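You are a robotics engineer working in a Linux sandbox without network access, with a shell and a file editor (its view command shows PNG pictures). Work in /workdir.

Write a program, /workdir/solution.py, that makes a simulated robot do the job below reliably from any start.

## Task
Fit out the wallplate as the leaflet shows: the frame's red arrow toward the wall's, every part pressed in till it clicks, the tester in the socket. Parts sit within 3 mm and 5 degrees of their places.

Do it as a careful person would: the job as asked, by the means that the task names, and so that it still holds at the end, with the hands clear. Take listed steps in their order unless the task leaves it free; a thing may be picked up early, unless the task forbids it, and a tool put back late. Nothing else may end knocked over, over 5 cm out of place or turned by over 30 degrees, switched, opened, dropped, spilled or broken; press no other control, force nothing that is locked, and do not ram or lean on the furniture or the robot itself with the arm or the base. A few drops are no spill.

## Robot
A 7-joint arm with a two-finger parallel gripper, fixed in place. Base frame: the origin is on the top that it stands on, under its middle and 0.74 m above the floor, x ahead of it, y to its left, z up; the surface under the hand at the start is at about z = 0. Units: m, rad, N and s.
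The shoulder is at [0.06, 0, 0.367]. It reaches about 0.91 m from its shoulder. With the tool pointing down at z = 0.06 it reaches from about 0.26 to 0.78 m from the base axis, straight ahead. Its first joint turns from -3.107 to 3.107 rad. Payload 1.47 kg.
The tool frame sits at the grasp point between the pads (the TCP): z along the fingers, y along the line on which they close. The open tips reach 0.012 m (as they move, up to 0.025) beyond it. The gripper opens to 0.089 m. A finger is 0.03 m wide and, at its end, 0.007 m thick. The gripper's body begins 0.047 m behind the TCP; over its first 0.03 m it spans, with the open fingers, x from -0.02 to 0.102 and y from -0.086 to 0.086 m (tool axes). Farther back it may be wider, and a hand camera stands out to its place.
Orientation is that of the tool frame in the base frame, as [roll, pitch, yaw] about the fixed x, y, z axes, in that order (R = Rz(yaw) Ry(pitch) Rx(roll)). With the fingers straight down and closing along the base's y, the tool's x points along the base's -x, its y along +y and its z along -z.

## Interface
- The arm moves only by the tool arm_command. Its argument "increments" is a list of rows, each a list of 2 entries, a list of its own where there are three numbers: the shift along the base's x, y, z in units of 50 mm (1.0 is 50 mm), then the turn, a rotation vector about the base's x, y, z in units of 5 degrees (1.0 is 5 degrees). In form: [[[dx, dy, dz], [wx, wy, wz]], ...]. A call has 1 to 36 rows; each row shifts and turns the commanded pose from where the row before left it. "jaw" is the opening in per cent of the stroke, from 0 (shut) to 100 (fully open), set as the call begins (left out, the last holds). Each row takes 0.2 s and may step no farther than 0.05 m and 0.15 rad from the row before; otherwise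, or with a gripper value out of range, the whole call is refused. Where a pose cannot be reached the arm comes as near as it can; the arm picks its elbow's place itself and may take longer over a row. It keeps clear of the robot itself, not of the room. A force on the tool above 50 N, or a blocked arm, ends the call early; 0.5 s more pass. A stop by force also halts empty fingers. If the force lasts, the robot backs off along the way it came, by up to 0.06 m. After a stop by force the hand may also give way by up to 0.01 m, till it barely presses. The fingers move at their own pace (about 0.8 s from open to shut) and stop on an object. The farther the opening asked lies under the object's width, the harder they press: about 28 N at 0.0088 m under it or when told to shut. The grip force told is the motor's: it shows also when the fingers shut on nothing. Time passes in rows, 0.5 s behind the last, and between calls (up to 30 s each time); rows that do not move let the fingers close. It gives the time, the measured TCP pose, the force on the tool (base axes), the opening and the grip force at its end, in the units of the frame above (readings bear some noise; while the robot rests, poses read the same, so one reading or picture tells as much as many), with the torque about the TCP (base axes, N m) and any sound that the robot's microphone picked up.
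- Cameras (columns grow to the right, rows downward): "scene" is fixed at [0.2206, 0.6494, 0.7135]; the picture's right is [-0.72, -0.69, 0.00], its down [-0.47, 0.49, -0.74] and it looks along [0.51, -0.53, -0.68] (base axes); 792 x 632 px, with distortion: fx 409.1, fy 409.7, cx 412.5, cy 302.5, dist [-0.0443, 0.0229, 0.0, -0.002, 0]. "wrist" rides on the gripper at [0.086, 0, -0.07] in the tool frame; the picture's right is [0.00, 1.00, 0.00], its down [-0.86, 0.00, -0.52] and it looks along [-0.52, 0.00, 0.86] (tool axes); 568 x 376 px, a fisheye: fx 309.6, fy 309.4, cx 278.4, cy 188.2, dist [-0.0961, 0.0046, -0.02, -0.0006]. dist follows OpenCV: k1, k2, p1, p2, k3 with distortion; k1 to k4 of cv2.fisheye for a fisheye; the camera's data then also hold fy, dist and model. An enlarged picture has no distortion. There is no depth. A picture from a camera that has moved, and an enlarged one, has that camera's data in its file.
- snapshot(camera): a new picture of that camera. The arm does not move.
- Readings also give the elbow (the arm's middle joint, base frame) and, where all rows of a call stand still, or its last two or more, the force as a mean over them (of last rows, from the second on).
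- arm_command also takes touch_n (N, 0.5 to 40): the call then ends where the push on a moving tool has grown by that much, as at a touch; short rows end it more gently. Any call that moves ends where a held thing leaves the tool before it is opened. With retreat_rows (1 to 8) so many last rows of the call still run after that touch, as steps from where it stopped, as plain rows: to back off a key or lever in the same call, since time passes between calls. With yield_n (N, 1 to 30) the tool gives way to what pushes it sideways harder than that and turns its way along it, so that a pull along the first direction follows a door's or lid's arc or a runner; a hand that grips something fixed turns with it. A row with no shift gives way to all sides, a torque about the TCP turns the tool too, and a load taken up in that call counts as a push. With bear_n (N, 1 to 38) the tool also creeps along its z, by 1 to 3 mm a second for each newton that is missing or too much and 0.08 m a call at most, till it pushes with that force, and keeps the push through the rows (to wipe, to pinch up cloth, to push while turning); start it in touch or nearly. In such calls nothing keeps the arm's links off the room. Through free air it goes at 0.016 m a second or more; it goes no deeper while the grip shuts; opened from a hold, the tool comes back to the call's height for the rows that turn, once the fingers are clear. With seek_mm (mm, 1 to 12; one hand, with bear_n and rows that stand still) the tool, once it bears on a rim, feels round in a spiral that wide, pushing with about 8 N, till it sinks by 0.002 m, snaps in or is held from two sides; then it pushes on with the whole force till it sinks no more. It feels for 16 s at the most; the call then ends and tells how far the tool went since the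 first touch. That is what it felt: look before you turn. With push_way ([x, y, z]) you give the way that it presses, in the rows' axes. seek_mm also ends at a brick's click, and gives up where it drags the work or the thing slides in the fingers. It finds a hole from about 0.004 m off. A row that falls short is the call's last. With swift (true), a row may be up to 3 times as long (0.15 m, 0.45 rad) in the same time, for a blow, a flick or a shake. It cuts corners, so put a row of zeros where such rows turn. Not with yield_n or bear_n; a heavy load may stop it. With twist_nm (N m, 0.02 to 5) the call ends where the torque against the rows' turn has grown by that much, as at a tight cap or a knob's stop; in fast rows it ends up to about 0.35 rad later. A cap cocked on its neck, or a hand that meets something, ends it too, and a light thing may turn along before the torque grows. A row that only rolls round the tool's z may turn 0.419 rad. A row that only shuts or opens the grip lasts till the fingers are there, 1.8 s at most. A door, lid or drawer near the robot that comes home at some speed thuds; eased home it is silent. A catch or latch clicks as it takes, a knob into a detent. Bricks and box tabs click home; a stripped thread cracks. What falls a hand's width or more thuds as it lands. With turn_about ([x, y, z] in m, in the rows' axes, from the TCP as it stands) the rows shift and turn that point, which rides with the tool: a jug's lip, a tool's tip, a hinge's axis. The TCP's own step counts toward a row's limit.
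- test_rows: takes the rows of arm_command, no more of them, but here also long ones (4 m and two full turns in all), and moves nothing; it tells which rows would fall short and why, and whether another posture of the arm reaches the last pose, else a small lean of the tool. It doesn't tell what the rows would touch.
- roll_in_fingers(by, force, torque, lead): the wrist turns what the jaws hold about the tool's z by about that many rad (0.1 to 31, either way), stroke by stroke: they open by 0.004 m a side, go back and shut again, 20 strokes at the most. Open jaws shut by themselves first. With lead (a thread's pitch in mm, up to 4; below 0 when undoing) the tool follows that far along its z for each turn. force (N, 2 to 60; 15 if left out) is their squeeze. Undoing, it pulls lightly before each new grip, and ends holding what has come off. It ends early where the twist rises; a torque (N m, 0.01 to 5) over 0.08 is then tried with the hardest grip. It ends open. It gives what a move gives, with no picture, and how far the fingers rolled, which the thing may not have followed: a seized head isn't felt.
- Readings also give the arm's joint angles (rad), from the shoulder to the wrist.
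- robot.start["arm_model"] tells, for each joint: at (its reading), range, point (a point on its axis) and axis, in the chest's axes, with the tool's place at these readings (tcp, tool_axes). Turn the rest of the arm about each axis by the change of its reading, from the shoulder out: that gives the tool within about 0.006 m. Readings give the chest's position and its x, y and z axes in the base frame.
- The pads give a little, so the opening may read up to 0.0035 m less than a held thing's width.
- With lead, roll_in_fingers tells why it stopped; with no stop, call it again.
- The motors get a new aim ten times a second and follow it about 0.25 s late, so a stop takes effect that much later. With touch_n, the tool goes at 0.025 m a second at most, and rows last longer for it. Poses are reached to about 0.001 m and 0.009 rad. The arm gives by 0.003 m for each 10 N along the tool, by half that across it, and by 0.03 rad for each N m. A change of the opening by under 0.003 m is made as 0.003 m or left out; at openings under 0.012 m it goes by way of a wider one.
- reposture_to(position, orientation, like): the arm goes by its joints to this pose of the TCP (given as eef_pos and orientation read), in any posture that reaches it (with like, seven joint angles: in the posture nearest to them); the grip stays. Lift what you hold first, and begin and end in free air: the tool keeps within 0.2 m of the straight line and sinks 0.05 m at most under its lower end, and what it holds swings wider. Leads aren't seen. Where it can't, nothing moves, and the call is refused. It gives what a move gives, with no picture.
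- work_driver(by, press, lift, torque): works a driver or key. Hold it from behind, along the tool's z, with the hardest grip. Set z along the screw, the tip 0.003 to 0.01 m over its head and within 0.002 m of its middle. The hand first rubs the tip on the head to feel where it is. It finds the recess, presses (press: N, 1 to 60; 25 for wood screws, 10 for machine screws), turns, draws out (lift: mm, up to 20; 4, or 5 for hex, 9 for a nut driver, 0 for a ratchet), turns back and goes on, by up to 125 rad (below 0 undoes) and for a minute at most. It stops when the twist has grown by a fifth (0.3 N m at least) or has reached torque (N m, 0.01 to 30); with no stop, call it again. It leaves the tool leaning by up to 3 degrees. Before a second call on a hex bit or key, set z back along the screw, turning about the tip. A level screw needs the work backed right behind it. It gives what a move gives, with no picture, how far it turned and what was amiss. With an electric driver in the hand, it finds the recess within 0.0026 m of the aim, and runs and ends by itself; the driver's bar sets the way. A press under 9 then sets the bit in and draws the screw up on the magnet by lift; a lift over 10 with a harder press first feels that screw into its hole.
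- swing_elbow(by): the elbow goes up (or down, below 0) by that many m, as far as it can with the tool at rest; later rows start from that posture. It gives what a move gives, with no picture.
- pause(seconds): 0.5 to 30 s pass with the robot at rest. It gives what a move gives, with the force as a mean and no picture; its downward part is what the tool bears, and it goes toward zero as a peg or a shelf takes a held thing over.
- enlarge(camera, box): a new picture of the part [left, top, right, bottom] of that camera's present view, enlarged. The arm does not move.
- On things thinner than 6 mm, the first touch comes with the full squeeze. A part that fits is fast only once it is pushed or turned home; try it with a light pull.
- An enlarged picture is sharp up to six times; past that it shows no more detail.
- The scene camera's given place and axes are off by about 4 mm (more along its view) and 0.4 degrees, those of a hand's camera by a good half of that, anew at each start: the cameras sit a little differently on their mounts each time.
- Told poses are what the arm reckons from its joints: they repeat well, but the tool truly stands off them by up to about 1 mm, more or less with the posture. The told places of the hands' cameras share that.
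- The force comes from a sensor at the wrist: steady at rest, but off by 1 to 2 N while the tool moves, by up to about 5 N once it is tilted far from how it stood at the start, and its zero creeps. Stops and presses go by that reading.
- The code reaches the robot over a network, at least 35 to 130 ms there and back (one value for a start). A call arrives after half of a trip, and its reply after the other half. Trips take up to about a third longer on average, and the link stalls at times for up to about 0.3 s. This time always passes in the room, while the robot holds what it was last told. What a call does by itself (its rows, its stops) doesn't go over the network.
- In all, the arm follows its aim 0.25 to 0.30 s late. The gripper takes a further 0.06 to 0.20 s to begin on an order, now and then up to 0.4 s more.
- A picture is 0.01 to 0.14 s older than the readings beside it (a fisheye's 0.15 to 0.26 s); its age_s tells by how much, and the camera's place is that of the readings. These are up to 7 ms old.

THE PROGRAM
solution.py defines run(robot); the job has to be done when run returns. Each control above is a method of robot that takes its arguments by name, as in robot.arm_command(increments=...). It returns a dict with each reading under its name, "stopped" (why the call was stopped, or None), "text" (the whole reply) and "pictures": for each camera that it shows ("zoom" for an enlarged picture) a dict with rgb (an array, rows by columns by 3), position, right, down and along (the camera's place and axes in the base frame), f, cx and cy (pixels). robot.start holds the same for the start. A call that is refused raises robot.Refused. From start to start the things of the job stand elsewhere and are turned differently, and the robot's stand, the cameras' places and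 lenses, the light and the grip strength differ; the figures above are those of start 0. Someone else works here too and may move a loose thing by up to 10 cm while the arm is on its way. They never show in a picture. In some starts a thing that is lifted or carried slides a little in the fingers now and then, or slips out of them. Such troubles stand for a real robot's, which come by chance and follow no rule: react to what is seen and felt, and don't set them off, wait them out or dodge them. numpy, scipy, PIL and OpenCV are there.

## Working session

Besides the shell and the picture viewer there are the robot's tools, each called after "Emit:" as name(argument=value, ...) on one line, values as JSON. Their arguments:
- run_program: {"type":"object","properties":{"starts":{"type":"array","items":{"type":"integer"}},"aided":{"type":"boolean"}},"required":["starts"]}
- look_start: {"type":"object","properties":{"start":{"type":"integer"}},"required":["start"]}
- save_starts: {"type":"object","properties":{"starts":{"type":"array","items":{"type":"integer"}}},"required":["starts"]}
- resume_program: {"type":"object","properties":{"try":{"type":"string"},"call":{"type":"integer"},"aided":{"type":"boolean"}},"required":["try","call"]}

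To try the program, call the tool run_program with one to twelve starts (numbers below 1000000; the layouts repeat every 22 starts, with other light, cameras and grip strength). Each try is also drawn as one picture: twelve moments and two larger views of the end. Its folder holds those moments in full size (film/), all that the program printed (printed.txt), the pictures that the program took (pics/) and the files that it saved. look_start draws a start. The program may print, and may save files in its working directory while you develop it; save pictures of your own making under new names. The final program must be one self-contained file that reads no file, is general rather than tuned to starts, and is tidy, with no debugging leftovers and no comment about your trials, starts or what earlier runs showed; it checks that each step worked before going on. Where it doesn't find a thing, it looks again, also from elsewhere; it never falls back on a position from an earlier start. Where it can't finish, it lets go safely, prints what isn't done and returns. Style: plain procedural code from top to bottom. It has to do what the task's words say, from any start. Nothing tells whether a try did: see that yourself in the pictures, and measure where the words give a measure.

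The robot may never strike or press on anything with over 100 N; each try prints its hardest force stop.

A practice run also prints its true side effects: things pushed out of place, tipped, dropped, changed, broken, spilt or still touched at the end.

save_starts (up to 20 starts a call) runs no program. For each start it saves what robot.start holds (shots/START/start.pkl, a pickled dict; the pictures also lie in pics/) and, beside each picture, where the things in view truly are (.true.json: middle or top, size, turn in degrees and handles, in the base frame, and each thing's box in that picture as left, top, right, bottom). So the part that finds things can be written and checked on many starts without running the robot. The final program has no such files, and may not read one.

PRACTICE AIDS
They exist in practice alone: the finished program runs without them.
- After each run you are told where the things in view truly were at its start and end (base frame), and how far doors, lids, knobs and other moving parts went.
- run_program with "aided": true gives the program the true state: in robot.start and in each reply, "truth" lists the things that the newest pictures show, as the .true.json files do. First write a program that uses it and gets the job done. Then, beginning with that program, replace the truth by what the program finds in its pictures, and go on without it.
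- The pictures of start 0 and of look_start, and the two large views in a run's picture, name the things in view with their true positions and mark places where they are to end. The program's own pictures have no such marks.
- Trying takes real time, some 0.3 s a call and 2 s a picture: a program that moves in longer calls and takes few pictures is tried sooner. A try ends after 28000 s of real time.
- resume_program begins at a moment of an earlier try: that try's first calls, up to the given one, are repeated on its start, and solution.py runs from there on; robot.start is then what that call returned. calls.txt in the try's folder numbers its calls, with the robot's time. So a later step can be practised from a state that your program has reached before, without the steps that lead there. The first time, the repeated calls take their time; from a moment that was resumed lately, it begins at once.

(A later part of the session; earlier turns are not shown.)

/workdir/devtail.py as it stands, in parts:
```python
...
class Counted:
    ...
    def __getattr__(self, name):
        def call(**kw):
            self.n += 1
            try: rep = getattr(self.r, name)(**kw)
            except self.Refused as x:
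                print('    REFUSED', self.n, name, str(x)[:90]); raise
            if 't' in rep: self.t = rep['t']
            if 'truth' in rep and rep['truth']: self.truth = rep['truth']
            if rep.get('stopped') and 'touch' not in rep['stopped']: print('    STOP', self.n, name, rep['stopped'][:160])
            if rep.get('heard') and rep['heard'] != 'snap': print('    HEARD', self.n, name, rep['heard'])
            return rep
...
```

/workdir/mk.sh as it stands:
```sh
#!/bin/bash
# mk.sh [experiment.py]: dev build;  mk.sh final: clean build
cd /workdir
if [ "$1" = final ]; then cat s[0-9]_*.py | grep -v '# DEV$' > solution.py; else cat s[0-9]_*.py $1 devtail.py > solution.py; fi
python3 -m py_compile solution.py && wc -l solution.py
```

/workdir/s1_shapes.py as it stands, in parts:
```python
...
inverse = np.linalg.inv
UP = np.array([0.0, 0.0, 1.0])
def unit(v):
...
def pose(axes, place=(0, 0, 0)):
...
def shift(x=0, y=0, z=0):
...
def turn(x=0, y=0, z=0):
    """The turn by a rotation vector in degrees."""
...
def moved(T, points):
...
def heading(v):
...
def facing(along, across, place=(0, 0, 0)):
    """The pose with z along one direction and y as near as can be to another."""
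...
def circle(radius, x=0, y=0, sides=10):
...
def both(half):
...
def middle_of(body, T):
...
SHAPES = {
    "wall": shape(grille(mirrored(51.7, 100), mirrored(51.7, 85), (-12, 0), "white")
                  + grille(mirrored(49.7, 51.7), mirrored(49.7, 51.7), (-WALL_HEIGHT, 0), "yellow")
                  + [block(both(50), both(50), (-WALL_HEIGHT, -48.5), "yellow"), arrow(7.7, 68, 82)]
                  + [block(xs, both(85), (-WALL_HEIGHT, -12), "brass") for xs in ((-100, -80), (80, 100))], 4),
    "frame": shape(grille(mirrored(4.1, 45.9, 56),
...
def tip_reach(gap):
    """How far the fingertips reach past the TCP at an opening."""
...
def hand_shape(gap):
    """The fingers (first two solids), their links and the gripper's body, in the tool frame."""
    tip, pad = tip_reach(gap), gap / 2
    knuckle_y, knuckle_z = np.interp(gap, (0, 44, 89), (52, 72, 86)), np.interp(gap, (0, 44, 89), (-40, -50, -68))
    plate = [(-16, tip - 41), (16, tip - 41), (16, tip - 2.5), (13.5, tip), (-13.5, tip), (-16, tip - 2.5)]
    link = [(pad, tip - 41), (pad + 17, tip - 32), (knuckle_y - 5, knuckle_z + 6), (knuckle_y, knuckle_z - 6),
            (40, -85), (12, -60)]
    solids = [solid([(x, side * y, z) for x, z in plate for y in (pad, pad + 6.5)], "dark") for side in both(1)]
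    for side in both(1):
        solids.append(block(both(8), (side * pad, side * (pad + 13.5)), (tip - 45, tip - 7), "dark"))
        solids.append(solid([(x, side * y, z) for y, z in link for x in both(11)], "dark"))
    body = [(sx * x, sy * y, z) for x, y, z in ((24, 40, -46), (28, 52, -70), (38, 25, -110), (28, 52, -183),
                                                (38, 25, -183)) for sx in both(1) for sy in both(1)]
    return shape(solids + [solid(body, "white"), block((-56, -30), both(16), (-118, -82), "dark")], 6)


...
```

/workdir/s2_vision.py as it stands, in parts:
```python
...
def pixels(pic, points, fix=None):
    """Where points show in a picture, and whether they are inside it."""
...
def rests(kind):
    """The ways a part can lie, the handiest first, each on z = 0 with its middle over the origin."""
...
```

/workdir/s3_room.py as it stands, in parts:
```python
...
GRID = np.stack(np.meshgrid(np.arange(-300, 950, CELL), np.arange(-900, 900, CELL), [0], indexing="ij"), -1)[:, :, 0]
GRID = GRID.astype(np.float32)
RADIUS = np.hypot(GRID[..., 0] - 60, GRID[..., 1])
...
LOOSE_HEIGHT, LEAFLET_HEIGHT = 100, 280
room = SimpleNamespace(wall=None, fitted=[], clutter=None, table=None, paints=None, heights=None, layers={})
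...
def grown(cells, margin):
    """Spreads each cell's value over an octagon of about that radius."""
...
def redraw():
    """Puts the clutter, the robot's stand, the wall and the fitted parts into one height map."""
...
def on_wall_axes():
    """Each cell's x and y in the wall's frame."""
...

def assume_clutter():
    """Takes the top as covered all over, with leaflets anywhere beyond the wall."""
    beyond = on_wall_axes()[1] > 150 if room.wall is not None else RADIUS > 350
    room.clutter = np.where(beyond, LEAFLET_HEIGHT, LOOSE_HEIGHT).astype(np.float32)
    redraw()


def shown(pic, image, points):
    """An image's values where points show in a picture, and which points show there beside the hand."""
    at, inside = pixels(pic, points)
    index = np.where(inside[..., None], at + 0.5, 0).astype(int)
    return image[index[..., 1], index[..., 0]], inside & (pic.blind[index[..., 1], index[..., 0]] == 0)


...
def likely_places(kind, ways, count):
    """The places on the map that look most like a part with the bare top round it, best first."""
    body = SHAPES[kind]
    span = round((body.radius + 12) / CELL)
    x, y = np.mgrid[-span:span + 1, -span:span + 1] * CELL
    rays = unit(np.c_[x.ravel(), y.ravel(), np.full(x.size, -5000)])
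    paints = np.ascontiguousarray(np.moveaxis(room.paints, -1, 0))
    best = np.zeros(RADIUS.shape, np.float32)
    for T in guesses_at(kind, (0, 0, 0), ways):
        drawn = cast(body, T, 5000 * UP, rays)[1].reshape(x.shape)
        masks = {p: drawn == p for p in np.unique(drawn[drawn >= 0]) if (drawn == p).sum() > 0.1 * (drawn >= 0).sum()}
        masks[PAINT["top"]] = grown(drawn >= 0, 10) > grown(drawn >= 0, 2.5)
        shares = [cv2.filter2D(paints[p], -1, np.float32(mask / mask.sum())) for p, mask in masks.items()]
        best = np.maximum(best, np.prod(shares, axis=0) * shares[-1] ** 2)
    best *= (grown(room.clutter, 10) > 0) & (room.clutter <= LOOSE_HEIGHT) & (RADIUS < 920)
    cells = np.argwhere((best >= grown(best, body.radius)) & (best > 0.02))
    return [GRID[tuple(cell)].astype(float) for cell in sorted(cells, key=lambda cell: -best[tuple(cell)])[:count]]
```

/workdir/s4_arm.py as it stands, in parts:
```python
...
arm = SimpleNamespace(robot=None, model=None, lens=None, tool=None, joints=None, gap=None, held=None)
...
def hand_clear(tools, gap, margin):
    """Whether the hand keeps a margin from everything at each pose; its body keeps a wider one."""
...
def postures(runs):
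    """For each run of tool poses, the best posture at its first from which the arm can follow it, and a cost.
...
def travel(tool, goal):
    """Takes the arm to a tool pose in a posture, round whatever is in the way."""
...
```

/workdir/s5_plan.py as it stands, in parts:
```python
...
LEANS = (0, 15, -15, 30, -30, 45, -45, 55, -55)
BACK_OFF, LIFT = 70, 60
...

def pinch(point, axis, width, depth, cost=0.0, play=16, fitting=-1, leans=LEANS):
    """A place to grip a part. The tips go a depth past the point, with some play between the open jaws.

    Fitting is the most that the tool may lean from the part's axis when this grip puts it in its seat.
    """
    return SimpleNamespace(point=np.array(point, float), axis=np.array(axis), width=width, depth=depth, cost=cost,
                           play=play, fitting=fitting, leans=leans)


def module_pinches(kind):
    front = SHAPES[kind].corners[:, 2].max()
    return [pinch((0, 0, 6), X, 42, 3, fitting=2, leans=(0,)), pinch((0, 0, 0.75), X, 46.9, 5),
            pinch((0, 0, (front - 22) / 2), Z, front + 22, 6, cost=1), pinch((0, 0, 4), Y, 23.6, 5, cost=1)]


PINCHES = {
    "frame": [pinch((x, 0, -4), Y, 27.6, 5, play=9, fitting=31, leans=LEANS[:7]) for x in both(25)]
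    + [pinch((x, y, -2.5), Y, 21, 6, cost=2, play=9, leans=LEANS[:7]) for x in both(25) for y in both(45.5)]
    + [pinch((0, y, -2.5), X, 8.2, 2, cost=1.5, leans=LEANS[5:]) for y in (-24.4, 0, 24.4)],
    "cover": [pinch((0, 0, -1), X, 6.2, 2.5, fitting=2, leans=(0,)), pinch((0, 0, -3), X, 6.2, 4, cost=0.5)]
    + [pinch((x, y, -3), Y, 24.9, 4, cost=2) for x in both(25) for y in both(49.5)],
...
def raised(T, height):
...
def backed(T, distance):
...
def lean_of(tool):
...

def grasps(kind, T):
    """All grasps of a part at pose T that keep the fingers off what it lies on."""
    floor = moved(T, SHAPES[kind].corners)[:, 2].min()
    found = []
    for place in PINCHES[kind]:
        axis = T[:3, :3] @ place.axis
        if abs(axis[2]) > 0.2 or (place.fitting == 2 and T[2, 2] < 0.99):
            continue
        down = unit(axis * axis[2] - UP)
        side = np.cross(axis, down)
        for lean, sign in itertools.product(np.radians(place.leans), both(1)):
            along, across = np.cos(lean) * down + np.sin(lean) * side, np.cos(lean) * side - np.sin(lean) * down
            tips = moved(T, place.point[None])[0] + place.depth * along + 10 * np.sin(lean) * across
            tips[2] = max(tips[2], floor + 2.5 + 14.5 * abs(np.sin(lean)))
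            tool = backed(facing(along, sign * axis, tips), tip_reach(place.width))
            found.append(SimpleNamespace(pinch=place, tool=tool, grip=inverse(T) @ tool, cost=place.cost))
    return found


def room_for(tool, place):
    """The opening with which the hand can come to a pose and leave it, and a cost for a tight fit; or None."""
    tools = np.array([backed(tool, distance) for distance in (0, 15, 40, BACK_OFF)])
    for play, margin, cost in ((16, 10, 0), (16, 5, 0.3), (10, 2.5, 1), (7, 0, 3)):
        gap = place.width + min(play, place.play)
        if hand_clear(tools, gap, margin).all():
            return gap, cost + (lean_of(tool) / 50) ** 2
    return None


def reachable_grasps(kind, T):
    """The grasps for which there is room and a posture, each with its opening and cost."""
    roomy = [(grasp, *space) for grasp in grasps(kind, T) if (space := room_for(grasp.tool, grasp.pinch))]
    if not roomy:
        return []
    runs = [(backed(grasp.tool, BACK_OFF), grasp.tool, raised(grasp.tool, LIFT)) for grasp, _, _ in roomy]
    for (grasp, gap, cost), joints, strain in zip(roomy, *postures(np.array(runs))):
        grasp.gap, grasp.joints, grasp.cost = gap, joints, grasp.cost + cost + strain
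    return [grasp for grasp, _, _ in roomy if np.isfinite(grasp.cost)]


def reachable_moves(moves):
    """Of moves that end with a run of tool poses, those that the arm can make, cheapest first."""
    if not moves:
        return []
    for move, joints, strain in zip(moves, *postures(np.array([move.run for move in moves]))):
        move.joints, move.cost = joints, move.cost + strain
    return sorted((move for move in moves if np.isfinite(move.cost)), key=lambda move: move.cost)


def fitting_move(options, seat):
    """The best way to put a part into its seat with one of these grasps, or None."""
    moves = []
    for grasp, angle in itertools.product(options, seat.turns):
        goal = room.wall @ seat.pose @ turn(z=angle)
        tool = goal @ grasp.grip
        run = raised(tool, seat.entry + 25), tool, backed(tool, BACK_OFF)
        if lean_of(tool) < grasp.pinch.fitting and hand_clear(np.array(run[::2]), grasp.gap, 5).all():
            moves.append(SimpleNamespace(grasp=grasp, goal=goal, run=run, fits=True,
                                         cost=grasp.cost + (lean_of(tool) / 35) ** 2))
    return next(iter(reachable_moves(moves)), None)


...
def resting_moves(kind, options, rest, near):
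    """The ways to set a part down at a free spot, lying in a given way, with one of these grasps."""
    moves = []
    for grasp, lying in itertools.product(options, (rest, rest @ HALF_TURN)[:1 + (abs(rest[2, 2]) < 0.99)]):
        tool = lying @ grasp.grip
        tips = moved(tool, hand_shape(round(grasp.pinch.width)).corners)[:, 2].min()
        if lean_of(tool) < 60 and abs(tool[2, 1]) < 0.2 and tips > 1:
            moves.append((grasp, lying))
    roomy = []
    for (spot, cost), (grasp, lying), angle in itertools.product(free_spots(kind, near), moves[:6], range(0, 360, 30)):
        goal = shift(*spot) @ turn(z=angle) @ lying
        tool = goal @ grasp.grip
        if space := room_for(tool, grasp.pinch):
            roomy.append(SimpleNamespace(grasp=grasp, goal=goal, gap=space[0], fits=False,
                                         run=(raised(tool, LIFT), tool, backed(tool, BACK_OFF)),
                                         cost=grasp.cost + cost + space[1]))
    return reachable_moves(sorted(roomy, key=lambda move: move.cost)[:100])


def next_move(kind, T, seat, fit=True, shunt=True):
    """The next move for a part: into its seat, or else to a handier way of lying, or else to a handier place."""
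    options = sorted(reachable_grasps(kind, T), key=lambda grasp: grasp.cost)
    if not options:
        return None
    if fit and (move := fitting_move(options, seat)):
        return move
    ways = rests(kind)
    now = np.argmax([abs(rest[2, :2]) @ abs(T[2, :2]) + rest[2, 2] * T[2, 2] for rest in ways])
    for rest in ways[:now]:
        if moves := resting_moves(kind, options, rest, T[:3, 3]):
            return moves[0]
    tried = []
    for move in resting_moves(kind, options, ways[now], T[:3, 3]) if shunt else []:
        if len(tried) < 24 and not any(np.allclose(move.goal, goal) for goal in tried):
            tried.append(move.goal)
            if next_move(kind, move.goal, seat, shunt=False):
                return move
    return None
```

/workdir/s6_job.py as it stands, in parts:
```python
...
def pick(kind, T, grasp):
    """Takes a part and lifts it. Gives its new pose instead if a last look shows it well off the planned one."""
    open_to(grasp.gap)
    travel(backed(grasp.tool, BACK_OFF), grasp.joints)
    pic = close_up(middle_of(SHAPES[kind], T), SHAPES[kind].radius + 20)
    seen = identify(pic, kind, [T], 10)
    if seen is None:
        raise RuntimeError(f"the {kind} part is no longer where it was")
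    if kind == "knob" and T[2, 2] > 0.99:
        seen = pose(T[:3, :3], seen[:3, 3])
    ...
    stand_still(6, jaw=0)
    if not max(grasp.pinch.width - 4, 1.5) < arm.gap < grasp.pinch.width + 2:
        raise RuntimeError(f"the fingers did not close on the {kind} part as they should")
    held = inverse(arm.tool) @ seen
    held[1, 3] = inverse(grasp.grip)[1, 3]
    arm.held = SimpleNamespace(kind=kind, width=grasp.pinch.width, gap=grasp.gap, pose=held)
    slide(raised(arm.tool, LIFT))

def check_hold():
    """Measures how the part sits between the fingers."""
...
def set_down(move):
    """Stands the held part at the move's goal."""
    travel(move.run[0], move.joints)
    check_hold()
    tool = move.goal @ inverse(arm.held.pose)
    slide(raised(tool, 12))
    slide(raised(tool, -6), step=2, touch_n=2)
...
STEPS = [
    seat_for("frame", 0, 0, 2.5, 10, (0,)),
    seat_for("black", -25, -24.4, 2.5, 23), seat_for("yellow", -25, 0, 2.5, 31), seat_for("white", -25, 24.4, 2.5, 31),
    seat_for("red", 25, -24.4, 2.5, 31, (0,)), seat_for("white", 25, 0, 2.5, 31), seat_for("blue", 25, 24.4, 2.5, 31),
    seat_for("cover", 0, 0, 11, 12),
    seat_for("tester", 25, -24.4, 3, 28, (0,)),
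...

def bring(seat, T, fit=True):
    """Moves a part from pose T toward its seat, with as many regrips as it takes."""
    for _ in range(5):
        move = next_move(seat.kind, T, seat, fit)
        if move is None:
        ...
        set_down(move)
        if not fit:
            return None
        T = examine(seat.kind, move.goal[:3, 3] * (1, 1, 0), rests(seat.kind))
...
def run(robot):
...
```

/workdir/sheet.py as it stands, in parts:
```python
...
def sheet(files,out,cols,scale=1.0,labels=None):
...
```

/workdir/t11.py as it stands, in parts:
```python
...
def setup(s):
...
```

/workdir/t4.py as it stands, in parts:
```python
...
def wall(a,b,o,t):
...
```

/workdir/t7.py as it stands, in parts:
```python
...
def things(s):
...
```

Emit:
run_program(starts=[0], aided=true)

```text
start 0: the program ran to its end; ended at 182 s after 92 calls; force stops 0; side effects: none; picture: runs/016_start0/film.png
truly, at the start (base frame, m): grey support frame middle [0.365, 0.366, 0.006], turned 55.0 degrees; white switch module middle [0.636, 0.323, 0.011], turned 151.0 degrees; white switch module middle [0.276, 0.04, 0.011], turned -78.0 degrees; blue dimmer module middle [0.567, 0.091, 0.012], turned -8.0 degrees; yellow bell push module middle [0.678, 0.219, 0.011], turned 82.0 degrees; black aerial module middle [0.539, 0.566, 0.012], turned -22.0 degrees; red socket module middle [0.328, 0.244, 0.011], turned 116.0 degrees; white cover plate middle [0.384, -0.144, 0.006], turned -81.0 degrees; white dimmer knob middle [0.376, 0.048, 0.008], turned 77.0 degrees; orange socket tester middle [0.277, 0.179, 0.011], turned -176.0 degrees; leaflet middle [0.709, -0.02, 0.133], turned -137.0 degrees; blue adaptor middle [0.255, -0.184, 0.021], turned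 -135.0 degrees; pressure gauge middle [0.202, -0.117, 0.023], turned -135.0 degrees; long brown pipe middle [0.202, -0.237, 0.043], turned -135.0 degrees; short brown pipe middle [0.149, -0.184, 0.026], turned -135.0 degrees
truly, at the end (base frame, m): grey support frame middle [0.365, 0.366, 0.006], turned 55.0 degrees; white switch module middle [0.636, 0.323, 0.011], turned 151.0 degrees; white switch module middle [0.276, 0.04, 0.011], turned -78.0 degrees; blue dimmer module middle [0.567, 0.091, 0.012], turned -8.0 degrees; yellow bell push module middle [0.678, 0.219, 0.011], turned 82.0 degrees; black aerial module middle [0.539, 0.566, 0.012], turned -22.0 degrees; red socket module middle [0.328, 0.244, 0.011], turned 116.0 degrees; white cover plate middle [0.384, -0.144, 0.006], turned -81.0 degrees; white dimmer knob middle [0.376, 0.048, 0.008], turned 77.0 degrees; orange socket tester middle [0.277, 0.179, 0.011], turned -176.0 degrees; leaflet middle [0.709, -0.02, 0.133], turned -137.0 degrees
ed pose now lies on the row's line, as far along as the tool got
1 22 [ 13.1 -14.8] half width 13.8 centre -0.8
    STOP 63 arm_command stopped in row 15: the force on the tool changed by as much as was asked; the commanded pose now lies on the row's line, as far along as the tool got
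    STOP 65 arm_command stopped in row 16: the force on the tool changed by as much as was asked; the commanded pose now lies on the row's line, as far along as the tool got
1 30 [ 13.5 -14.5] half width 13.7 centre -0.5
    STOP 68 arm_command stopped in row 14: the force on the tool changed by as much as was asked; the commanded pose now lies on the row's line, as far along as the tool got
    STOP 70 arm_command stopped in row 16: the force on the tool changed by as much as was asked; the commanded pose now lies on the row's line, as far along as the tool got
1 38 [ 13.2 -14.6] half width 13.8 centre -0.7
    STOP 73 arm_command stopped in row 9: the force on the tool changed by as much as was asked; the commanded pose now lies on the row's line, as far along as the tool got
    STOP 75 arm_command stopped in row 10: the force on the tool changed by as much as was asked; the commanded pose now lies on the row's line, as far along as the tool got
1 45 [ 8.3 -9.2] half width 19.0 centre -0.4
    STOP 78 arm_command stopped in row 34: the force on the tool changed by as much as was asked; the commanded pose now lies on the row's line, as far along as the tool got
    STOP 80 arm_command stopped in row 32: the force on the tool changed by as much as was asked; the commanded pose now lies on the row's line, as far along as the tool got
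0 5 [ 34.9 -34.9] half width 14.8 centre -0.0
    STOP 83 arm_command stopped in row 34: the force on the tool changed by as much as was asked; the commanded pose now lies on the row's line, as far along as the tool got
    STOP 85 arm_command stopped in row 33: the force on the tool changed by as much as was asked; the commanded pose now lies on the row's line, as far along as the tool got
0 30 [ 35.1 -34.9] half width 14.7 centre 0.1
    STOP 88 arm_command stopped in row 34: the force on the tool changed by as much as was asked; the commanded pose now lies on the row's line, as far along as the tool got
    STOP 90 arm_command stopped in row 33: the force on the tool changed by as much as was asked; the commanded pose now lies on the row's line, as far along as the tool got
0 45 [ 35.  -34.1] half width 15.2 centre 0.5
END call 92 t 182 cpu 4
```

```bash
cd /workdir && grep -v STOP runs/016_start0/printed.txt; python3 - <<'E'
import re
for f in ('s2_vision.py','s3_room.py','s6_job.py'):
    s=open(f).read()
    s=re.sub(r'moved\(([\w\[\]]+), (body|SHAPES\[kind\])\.middle\[None\]\)\[0\]',r'middle_of(\2, \1)',s)
    open(f,'w').write(s)
s=open('devtail.py').read().replace("'touch' not in rep['stopped']","'as much as was asked' not in rep['stopped']");open('devtail.py','w').write(s)
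E
grep -c middle_of s[0-9]*.py; grep -n "middle\[None" s[0-9]*.py
```

```text
wall [494.5 184.7  52.5] [   0.01    0.04 -134.89] 0.32 0.55 1093 [-0.  -0.3 -0.2] [-0.13 -0.09 -0.37]
STEP x  call 33 t 39 cpu 4
True 44.0
1 3 [ 20.9 -22.5] half width 6.0 centre -0.8
1 6 [ 20.7 -21.8] half width 6.4 centre -0.5
1 9 [ 13.6 -14.8] half width 13.5 centre -0.6
1 14 [ 13.5 -14.5] half width 13.7 centre -0.5
1 22 [ 13.1 -14.8] half width 13.8 centre -0.8
1 30 [ 13.5 -14.5] half width 13.7 centre -0.5
1 38 [ 13.2 -14.6] half width 13.8 centre -0.7
1 45 [ 8.3 -9.2] half width 19.0 centre -0.4
0 5 [ 34.9 -34.9] half width 14.8 centre -0.0
0 30 [ 35.1 -34.9] half width 14.7 centre 0.1
0 45 [ 35.  -34.1] half width 15.2 centre 0.5
END call 92 t 182 cpu 4
s1_shapes.py:1
s2_vision.py:6
s3_room.py:1
s4_arm.py:0
s5_plan.py:0
s6_job.py:3
```

```bash
cd /workdir && python3 - <<'E'
s=open('s1_shapes.py').read()
s=s.replace("(pad + 17, tip - 32)","(pad + 14, tip - 40)")
s=s.replace("plate = [(-16, tip - 41), (16, tip - 41), (16, tip - 2.5), (13.5, tip), (-13.5, tip), (-16, tip - 2.5)]","plate = [(side * x, tip - back) for x, back in ((15.5, 41), (15.5, 2), (13.5, 0)) for side in both(1)]")
open('s1_shapes.py','w').write(s)
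s=open('s5_plan.py').read()
a=s.index('def pinch(');b=s.index('def module_pinches')
s=s[:a]+'''def pinch(point, axis, width, depth, cost=0.0, play=16, fitting=0, leans=LEANS, rough=False):
    """A place to grip a part. The tips go a depth past the point, with some play between the open jaws.

    Fitting is the most that the tool may lean from the part's axis when this grip puts it in its seat.
    A rough grip may turn the part as it closes, and serves only to get it out of an awkward place.
    """
    return SimpleNamespace(point=np.array(point, float), axis=np.array(axis), width=width, depth=depth, cost=cost,
                           play=play, fitting=fitting, leans=leans, rough=rough)


def rough_pinches(kind, T):
    """Grips across a small part at pose T, from all round."""
    body, found = SHAPES[kind], []
    for angle in range(0, 180, 15) if body.radius < 50 else []:
        axis = turn(z=heading(T[:3, 0]) + angle)[:3, 0] @ T[:3, :3]
        spans = (body.corners - body.middle) @ axis
        point = body.middle + axis * (spans.max() + spans.min()) / 2
        for aside in (0, 9, -9) if kind == "tester" and angle == 0 else (0,):
            found += [pinch(point + aside * Z, axis, np.ptp(spans), depth, cost=2 + (depth < 0), rough=True)
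                      for depth in (5, -1)]
    return found


'''+s[b:]
a=s.index('def grasps(');b=s.index('def room_for')
s=s[:a]+'''def grasps(kind, T, pinches):
    """The grasps by these pinches of a part at pose T, with the fingers kept off what it lies on."""
    floor = moved(T, SHAPES[kind].corners)[:, 2].min()
    found = []
    for place in pinches:
        axis = T[:3, :3] @ place.axis
        if abs(axis[2]) > 0.2 or (place.leans == (0,) and T[2, 2] < 0.99):
            continue
        down = unit(axis * axis[2] - UP)
        side = np.cross(axis, down)
        for lean, cant, sign in itertools.product(np.radians(place.leans), (0, 9, -9)[:1 + 2 * place.rough], both(1)):
            along, across = np.cos(lean) * down + np.sin(lean) * side, np.cos(lean) * side - np.sin(lean) * down
            tips = moved(T, place.point[None])[0] + place.depth * along + 10 * np.sin(lean) * across
            tips[2] = max(tips[2], floor + 2.5 + 14.5 * abs(np.sin(lean)) + 0.6 * abs(cant))
            tool = backed(facing(along, sign * axis, tips) @ turn(x=cant), tip_reach(place.width))
            found.append(SimpleNamespace(pinch=place, tool=tool, grip=inverse(T) @ tool,
                                         cost=place.cost + abs(cant) / 15))
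    return found


'''+s[b:]
a=s.index('def reachable_grasps(');b=s.index('def reachable_moves')
s=s[:a]+'''def reachable_grasps(kind, T, pinches):
    """The grasps for which there is room and a posture, each with its opening, cheapest first."""
    roomy = []
    for grasp in grasps(kind, T, pinches):
        if space := room_for(grasp.tool, grasp.pinch):
            grasp.gap, grasp.cost = space[0], grasp.cost + space[1]
            grasp.run = backed(grasp.tool, BACK_OFF), grasp.tool, raised(grasp.tool, LIFT)
            roomy.append(grasp)
    return within_reach(roomy)


'''+s[b:]
a=s.index('def reachable_moves(');b=s.index('def fitting_move')
wr='''def within_reach(moves):
    """Of moves along a run of tool poses, the cheapest that the arm can make, each with its first posture."""
    moves = sorted(moves, key=lambda move: move.cost)
    for first in range(0, len(moves), 80):
        batch = moves[first:first + 80]
        for move, joints, strain in zip(batch, *postures(np.array([move.run for move in batch]))):
            move.joints, move.cost = joints, move.cost + strain
        if possible := [move for move in batch if np.isfinite(move.cost)]:
            return sorted(possible, key=lambda move: move.cost)
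    return []


'''
s=s[:a]+s[b:]
s=s.replace('def reachable_grasps(',wr+'def reachable_grasps(')
s=s.replace('reachable_moves(moves)','within_reach(moves)').replace('reachable_moves(sorted(roomy, key=lambda move: move.cost)[:100])','within_reach(roomy)')
a=s.index('def next_move(')
s=s[:a]+'''def forward_move(kind, T, options, seat):
    """A move into the seat, or else to a handier way of lying; None if these grasps allow neither."""
    if move := fitting_move(options, seat):
        return move
    for rest in rests(kind)[:way_of_lying(kind, T)]:
        if moves := resting_moves(kind, options, rest, T[:3, 3]):
            return moves[0]
    return None


def next_move(kind, T, seat, aside=False):
    """A roomy move forward, or else one that sets the part aside at a place from which there is such a move."""
    options = reachable_grasps(kind, T, PINCHES[kind])
    forward = None if aside else forward_move(kind, T, options, seat)
    if forward and forward.cost < 4.5:
        return forward
    if not options or options[0].cost > 3.5:
        options = sorted(options + reachable_grasps(kind, T, rough_pinches(kind, T)), key=lambda grasp: grasp.cost)
    tried = []
    for move in resting_moves(kind, options, rests(kind)[way_of_lying(kind, T)], T[:3, 3]):
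        if forward and move.cost > forward.cost - 1.5:
            break
        if len(tried) < 24 and not any(np.allclose(move.goal, goal) for goal in tried):
            tried.append(move.goal)
            later = forward_move(kind, move.goal, reachable_grasps(kind, move.goal, PINCHES[kind]), seat)
            if later and later.cost < 4.5:
                return move
    return forward
'''
s=s.replace('''def forward_move(''','''def way_of_lying(kind, T):
    return np.argmax([abs(rest[2, :2]) @ abs(T[2, :2]) + rest[2, 2] * T[2, 2] for rest in rests(kind)])


def forward_move(''')
open('s5_plan.py','w').write(s)
E
sed -i 's/fit=not(seat is steps\[0\] and k==.tester. and n==0)/aside=(seat is steps[0] and k=="tester" and n==0)/; s/\x27F\x27 if mv.fits else \x27s\x27/"F" if mv.fits else "r" if mv.grasp.pinch.rough else "s"/' t10.py
cat > t12.py <<'E'
from t11 import *
P=setup(0);k='tester'
for a in range(0,360,60):
    T=shift(450,400,0)@turn(z=a)@rests(k)[0]
    O=reachable_grasps(k,T,PINCHES[k])
    for g in O:
        tool=room.wall@STEPS[8].pose@g.grip
        if lean_of(tool)<50: print(a,round(lean_of(g.tool)),round(lean_of(tool)),hand_clear(np.array([raised(tool,53),backed(tool,70)]),g.gap,5),postures(np.array([[tool]]))[1],postures(np.array([[raised(tool,53),tool,backed(tool,70)]]))[1])
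E
python3 t12.py
```

```text
(no output)
```

```bash
cd /workdir && cat > t12.py <<'E'
from t11 import *
P=setup(0);k='tester';print(STEPS[8])
for a in range(0,360,90):
    T=shift(520,420,0)@turn(z=a)@rests(k)[0]
    O=reachable_grasps(k,T,PINCHES[k]);print(a,len(O))
    for g in O:
        tool=room.wall@STEPS[8].pose@g.grip
        if lean_of(tool)<50: print(a,round(lean_of(g.tool)),round(lean_of(tool)),hand_clear(np.array([raised(tool,53),backed(tool,70)]),g.gap,5),postures(np.array([[tool]]))[1],postures(np.array([[raised(tool,53),tool,backed(tool,70)]]))[1])
E
python3 t12.py
```

```text
namespace(kind='tester', pose=array([[  1. ,   0. ,   0. ,  25. ],
       [  0. ,   1. ,   0. , -24.4],
       [  0. ,   0. ,   1. ,   3. ],
       [  0. ,   0. ,   0. ,   1. ]]), entry=28, turns=(0,))
0 7
90 10
180 8
270 9
270 45 45 [ True False] [inf] [inf]
```

```bash
cd /workdir && cat > t12.py <<'E'
from t11 import *
P=setup(0);k='tester'
for spot in ((520,420),(430,330)):
  room.clutter[np.linalg.norm(GRID[...,:2]-spot,axis=-1)<170]=0;redraw()
  for a in range(180,360,45):
    T=shift(*spot,0)@turn(z=a)@rests(k)[0]
    for g in grasps(k,T,PINCHES[k]):
        if g.grip[2,2]<-0.8 and g.tool[2,0]>0:
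            j,c=postures(np.array([[g.tool]]));j2,c2=postures(np.array([[backed(g.tool,70),g.tool,raised(g.tool,60)]]))
            print(spot,a,room_for(g.tool,g.pinch),j.round(2),c,c2)
# leaflet
ims=[]
for s in (0,10):
  P=setup(s);L=[t for t in things(s) if t['name']=='leaflet'][0];c=moved(inverse(room.wall),1000*np.array([L['centre']]))[0];print(c,L['size'])
  for p in [p for p in P if p.tag=='survey'][3:7:3]:
    im=p.rgb[:,:,::-1].copy()
    for y,z,col in ((-96,0,(0,0,255)),(96,265,(0,255,0)),(40,265,(255,0,0)),(0,132,(0,255,255))):
        pts=moved(room.wall,np.c_[c[0]+np.linspace(-210,210,60),np.full(60,c[1]+y),np.full(60,z-52.5)])
        at,ins=pixels(p,pts)
        for u in at[ins]: cv2.circle(im,(int(u[0]),int(u[1])),1,col,-1)
    ims.append(im)
sheet(ims,'tmp/a.png',2)
E
python3 t12.py
```

```text
(520, 420) 180 (54, np.float64(1.2099999999999997)) [[ 1.11  1.53 -0.42  0.56 -0.08  1.81  2.45]] [inf] [inf]
(520, 420) 225 (54, np.float64(1.2099999999999997)) [[ 1.15  1.29 -0.14  1.08 -0.81  1.28  2.33]] [0.62828574] [0.66961682]
(520, 420) 270 (54, np.float64(1.5099999999999998)) [[ 1.21  1.27 -0.05  1.5   1.49 -0.83 -0.45]] [0.60956682] [0.73229595]
(520, 420) 315 None [[ 0.58  1.11  0.14  2.08 -0.05 -0.99 -0.15]] [inf] [inf]
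(430, 330) 180 (54, np.float64(1.2099999999999997)) [[ 1.03  1.4  -0.09  0.81 -0.4   1.77  2.65]] [0.61500512] [inf]
(430, 330) 225 (54, np.float64(1.2099999999999997)) [[ 1.18  0.94 -0.07  1.75 -0.95  1.13  2.65]] [0.69248085] [0.69700347]
(430, 330) 270 (54, np.float64(1.2099999999999997)) [[ 1.15  1.1   0.12  2.1   1.19 -1.08  0.02]] [0.6036647] [0.74647943]
(430, 330) 315 None [[ 0.59  1.1   0.08  2.44 -0.1  -1.35 -0.13]] [inf] [inf]
[ -6.95740991 295.91233026  80.80564703] [0.42, 0.193, 0.265]
[-29.51571674 275.50480198  80.74582029] [0.42, 0.193, 0.265]
```

View /workdir/tmp/a.png

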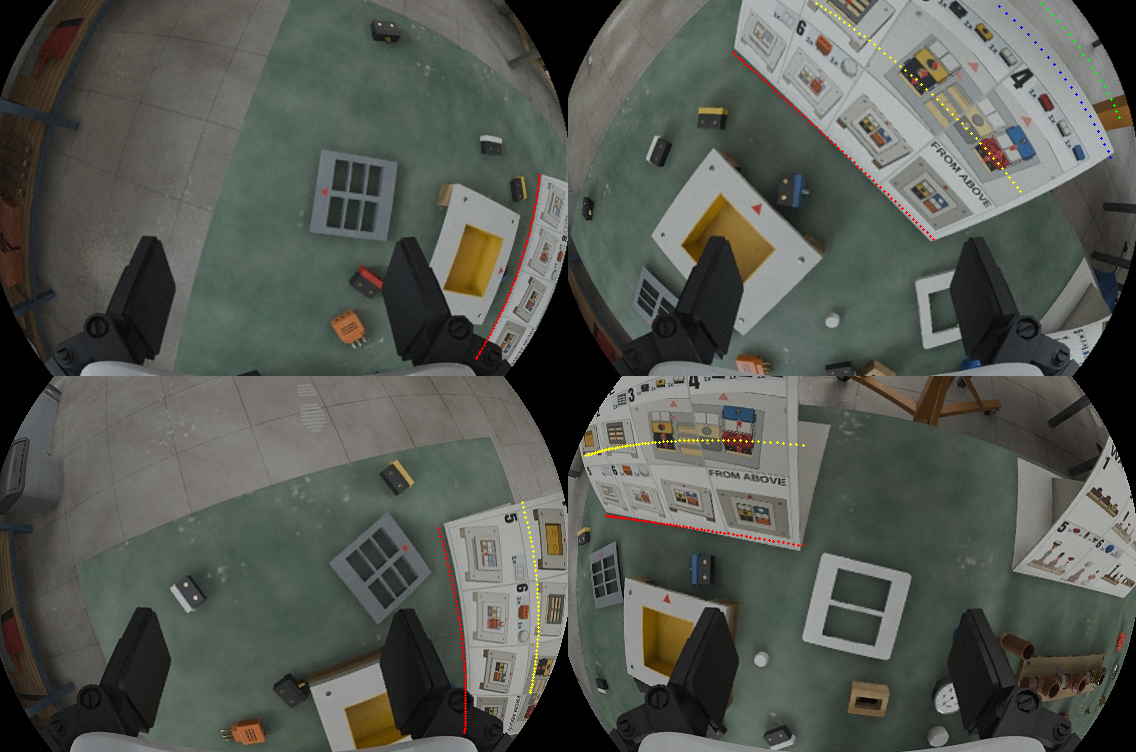

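```bash
cd /workdir && python3 - <<'E'
s=open('s3_room.py').read()
old=s[s.index('def assume_clutter'):s.index('def shown(')]
new='''def assume_clutter():
    """Takes the top as covered all over, with leaflets that lean back anywhere beyond the wall."""
    beyond = on_wall_axes()[1] - 165 if room.wall is not None else RADIUS - 250
    room.clutter = np.clip(2.2 * beyond, LOOSE_HEIGHT, LEAFLET_HEIGHT).astype(np.float32)
    redraw()


'''
s=s.replace(old,new)
s=s.replace("best *= (grown(room.clutter, 10) > 0) & (room.clutter <= LOOSE_HEIGHT) & (RADIUS < 920)","best *= (grown(room.clutter, 10) > 0) & (RADIUS < 920)")
open('s3_room.py','w').write(s)
E
python3 t6.py | tail -1; python3 t10.py 0 3 5 8 10 11 > tmp/o1.txt & cd /workdir; sleep 45; python3 t10.py 12 13 15 18 20 21 > tmp/o2.txt; wait; cat tmp/o1.txt tmp/o2.txt
```

```text
21 7 1.3
0  fra:F0/0(0.8) bla:s55/30(3.1)F0/0(0.6) yel:s0/0(1.1)s29/55(2.7)F0/0(0.5) whi:r14/15(4.0)s45/40(2.5)F0/0(0.7) red:s0/0(1.6)s29/55(2.6)F0/0(0.6) whi:s0/0(0.9)s29/55(2.7)F0/0(0.5) blu:r0/0(3.7)s45/40(2.6)F0/0(0.6) cov:F0/0(1.2) tes:F55/35(3.8) kno:F15/14(0.6) 22
3  tes:r17/17(8.6)F54/35(3.6) fra:F0/0(0.7) bla:s45/40(2.6)F0/0(0.5) yel:s0/0(0.6)s45/40(2.7)F0/0(0.6) whi:s4/4(3.4)s29/55(2.6)F0/0(0.4) red:s55/30(3.9)F0/0(0.6) whi:s4/4(2.9)s45/40(2.4)F0/0(0.5) blu:s15/14(2.0)s29/55(2.5)F0/0(0.7) cov:F0/0(0.9) kno:F15/14(1.1) 21
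5  fra:F0/0(0.6) bla:s15/15(0.9)s45/40(2.5)F0/0(0.6) yel:s0/0(0.9)s29/55(2.9)F0/0(0.5) whi:s15/15(1.0)s45/40(2.4)F0/0(0.7) red:s45/40(2.9)F0/0(0.6) whi:s0/0(0.7)s29/55(2.9)F0/0(0.4) blu:s45/45(5.0)s45/40(2.5)F0/0(0.6) cov:F0/0(1.3) tes:s15/14(2.3)F45/44(3.3) kno:F15/14(1.7) 19
8  fra:s0/0(5.3)F0/0(0.8) bla:s30/55(4.3)F0/0(0.8) yel:s0/0(4.6)s45/40(2.5)F0/0(0.7) whi:s0/0(1.1)s45/40(4.5)F0/0(0.8) red:s30/55(3.7)F0/0(0.7) whi:s30/30(2.5)s45/40(2.4)F0/0(0.6) blu:s45/40(2.6)F0/0(0.6) cov:F0/0(1.3) tes:s15/14(0.7)F45/44(3.3) kno:F15/14(0.6) 16
10  fra:F0/0(0.4) bla:r0/0(3.0)s29/55(2.9)F0/0(0.6) yel:s30/29(2.2)s45/40(2.5)F0/0(0.5) whi:s15/14(1.9)s45/40(2.6)F0/0(0.5) red:s15/15(2.1)s29/55(2.9)F0/0(0.8) whi:s45/40(2.5)F0/0(0.6) blu:s4/4(3.6)s29/55(2.9)F0/0(0.6) cov:F0/0(1.0) tes:s15/15(1.1)F45/45(3.3) kno:F15/14(1.0) 18
11  tes:FAIL fra:F0/0(0.7) bla:s0/0(1.7)s29/55(3.2)F0/0(0.4) yel:s30/55(3.6)F0/0(0.4) whi:s15/15(1.1)s29/55(3.1)F0/0(0.8) red:s15/14(1.6)s29/55(2.6)F0/0(0.7) whi:s15/14(1.4)s29/55(2.6)F0/0(0.4) blu:s15/14(1.4)s45/40(2.4)F0/0(0.7) cov:F0/0(1.1) kno:F15/14(0.6) 17
12  fra:F0/0(0.5) bla:s30/55(2.5)F0/0(0.4) yel:s45/45(5.3)s29/55(2.7)F0/0(0.5) whi:s15/15(0.7)s29/55(3.4)F0/0(0.6) red:s0/0(4.2)s29/55(3.1)F0/0(0.7) whi:s15/15(1.3)s29/55(3.4)F0/0(0.8) blu:r0/0(4.5)s45/40(2.5)F0/0(0.5) cov:F0/0(1.2) tes:r17/17(4.7)F45/44(3.7) kno:F15/14(1.1) 21
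13  fra:F0/0(0.6) bla:s45/40(2.7)F0/0(0.6) yel:s0/0(1.0)s29/55(2.8)F0/0(0.6) whi:s15/14(2.5)s29/55(2.5)F0/0(0.7) red:s45/40(3.0)F0/0(0.6) whi:s45/40(3.1)F0/0(0.6) blu:s30/55(2.5)F0/0(0.4) cov:F0/0(2.4) tes:s15/14(1.6)F44/44(3.6) kno:F15/14(0.6) 13
15  fra:s45/45(8.5)F0/0(0.6) bla:s30/55(2.8)F0/0(0.6) yel:s45/40(2.5)F0/0(0.6) whi:s30/55(2.6)F0/0(0.7) red:s15/15(2.6)s45/40(2.7)F0/0(0.6) whi:s45/40(2.6)F0/0(0.6) blu:s15/14(3.1)s29/55(2.5)F0/0(0.8) cov:F0/0(1.0) tes:s15/14(1.2)F44/44(3.7) kno:F0/0(0.6) 15
18  fra:F0/0(0.8) bla:s15/15(1.5)s45/40(3.4)F0/0(0.7) yel:s45/40(2.5)F0/0(0.6) whi:s0/0(1.5)s29/55(2.5)F0/0(0.6) red:s45/40(3.6)F0/0(0.9) whi:s15/15(1.2)s29/55(3.7)F0/0(0.9) blu:s15/14(1.3)s45/40(3.0)F0/0(0.8) cov:F0/0(1.8) tes:r45/45(7.3)F54/35(3.2) kno:F15/14(2.8) 16
20  fra:F0/0(0.4) bla:s45/40(4.1)F0/0(0.6) yel:s0/0(0.7)s45/40(2.6)F0/0(0.6) whi:s15/14(1.7)s29/55(2.5)F0/0(0.7) red:s0/0(1.8)s45/40(2.6)F0/0(0.6) whi:s45/40(3.6)F0/0(0.6) blu:s15/15(1.3)s29/55(3.1)F0/0(0.4) cov:F0/0(1.2) tes:r0/0(3.9)F54/35(3.3) kno:F0/0(0.6) 17
21  fra:F0/0(0.8) bla:s0/0(0.6)s29/55(2.7)F0/0(0.4) yel:s15/15(1.3)s45/40(2.3)F0/0(0.6) whi:s45/40(2.6)F0/0(0.7) red:r8/8(4.4)s45/40(2.6)F0/0(0.5) whi:s0/0(0.9)s29/55(2.9)F0/0(0.5) blu:s15/14(1.9)s29/55(2.5)F0/0(0.7) cov:F0/0(1.1) tes:s15/14(2.1)F45/44(3.7) kno:F15/15(1.2) 17
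```

```bash
cd /workdir && python3 - <<'E'
s=open('s6_job.py').read()
s=s.replace("def bring(seat, T, fit=True):","def bring(seat, T, aside=False):").replace("next_move(seat.kind, T, seat, fit)","next_move(seat.kind, T, seat, aside)").replace("        if not fit:\n","        if aside:\n")
s=s.replace('''    if not max(grasp.pinch.width - 4, 1.5) < arm.gap < grasp.pinch.width + 2:
''','''    if not (15 if grasp.pinch.rough else max(grasp.pinch.width - 4, 1.5)) < arm.gap < grasp.pinch.width + 2:
''')
s=s.replace("width=grasp.pinch.width, gap=grasp.gap, pose=held)","width=arm.gap, pose=held)\n    print('  picked', round(arm.gap, 1), 'of', round(grasp.pinch.width, 1), (arm.tool - tool)[:3, 3].round(1))  # DEV")
s=s.replace('''    travel(move.run[0], move.joints)
    check_hold()
    tool = move.goal''','''    travel(move.run[0], move.joints)
    if not move.grasp.pinch.rough:
        check_hold()
    tool = move.goal''')
open('s6_job.py','w').write(s)
E
./mk.sh
```

```text
1349 solution.py
```

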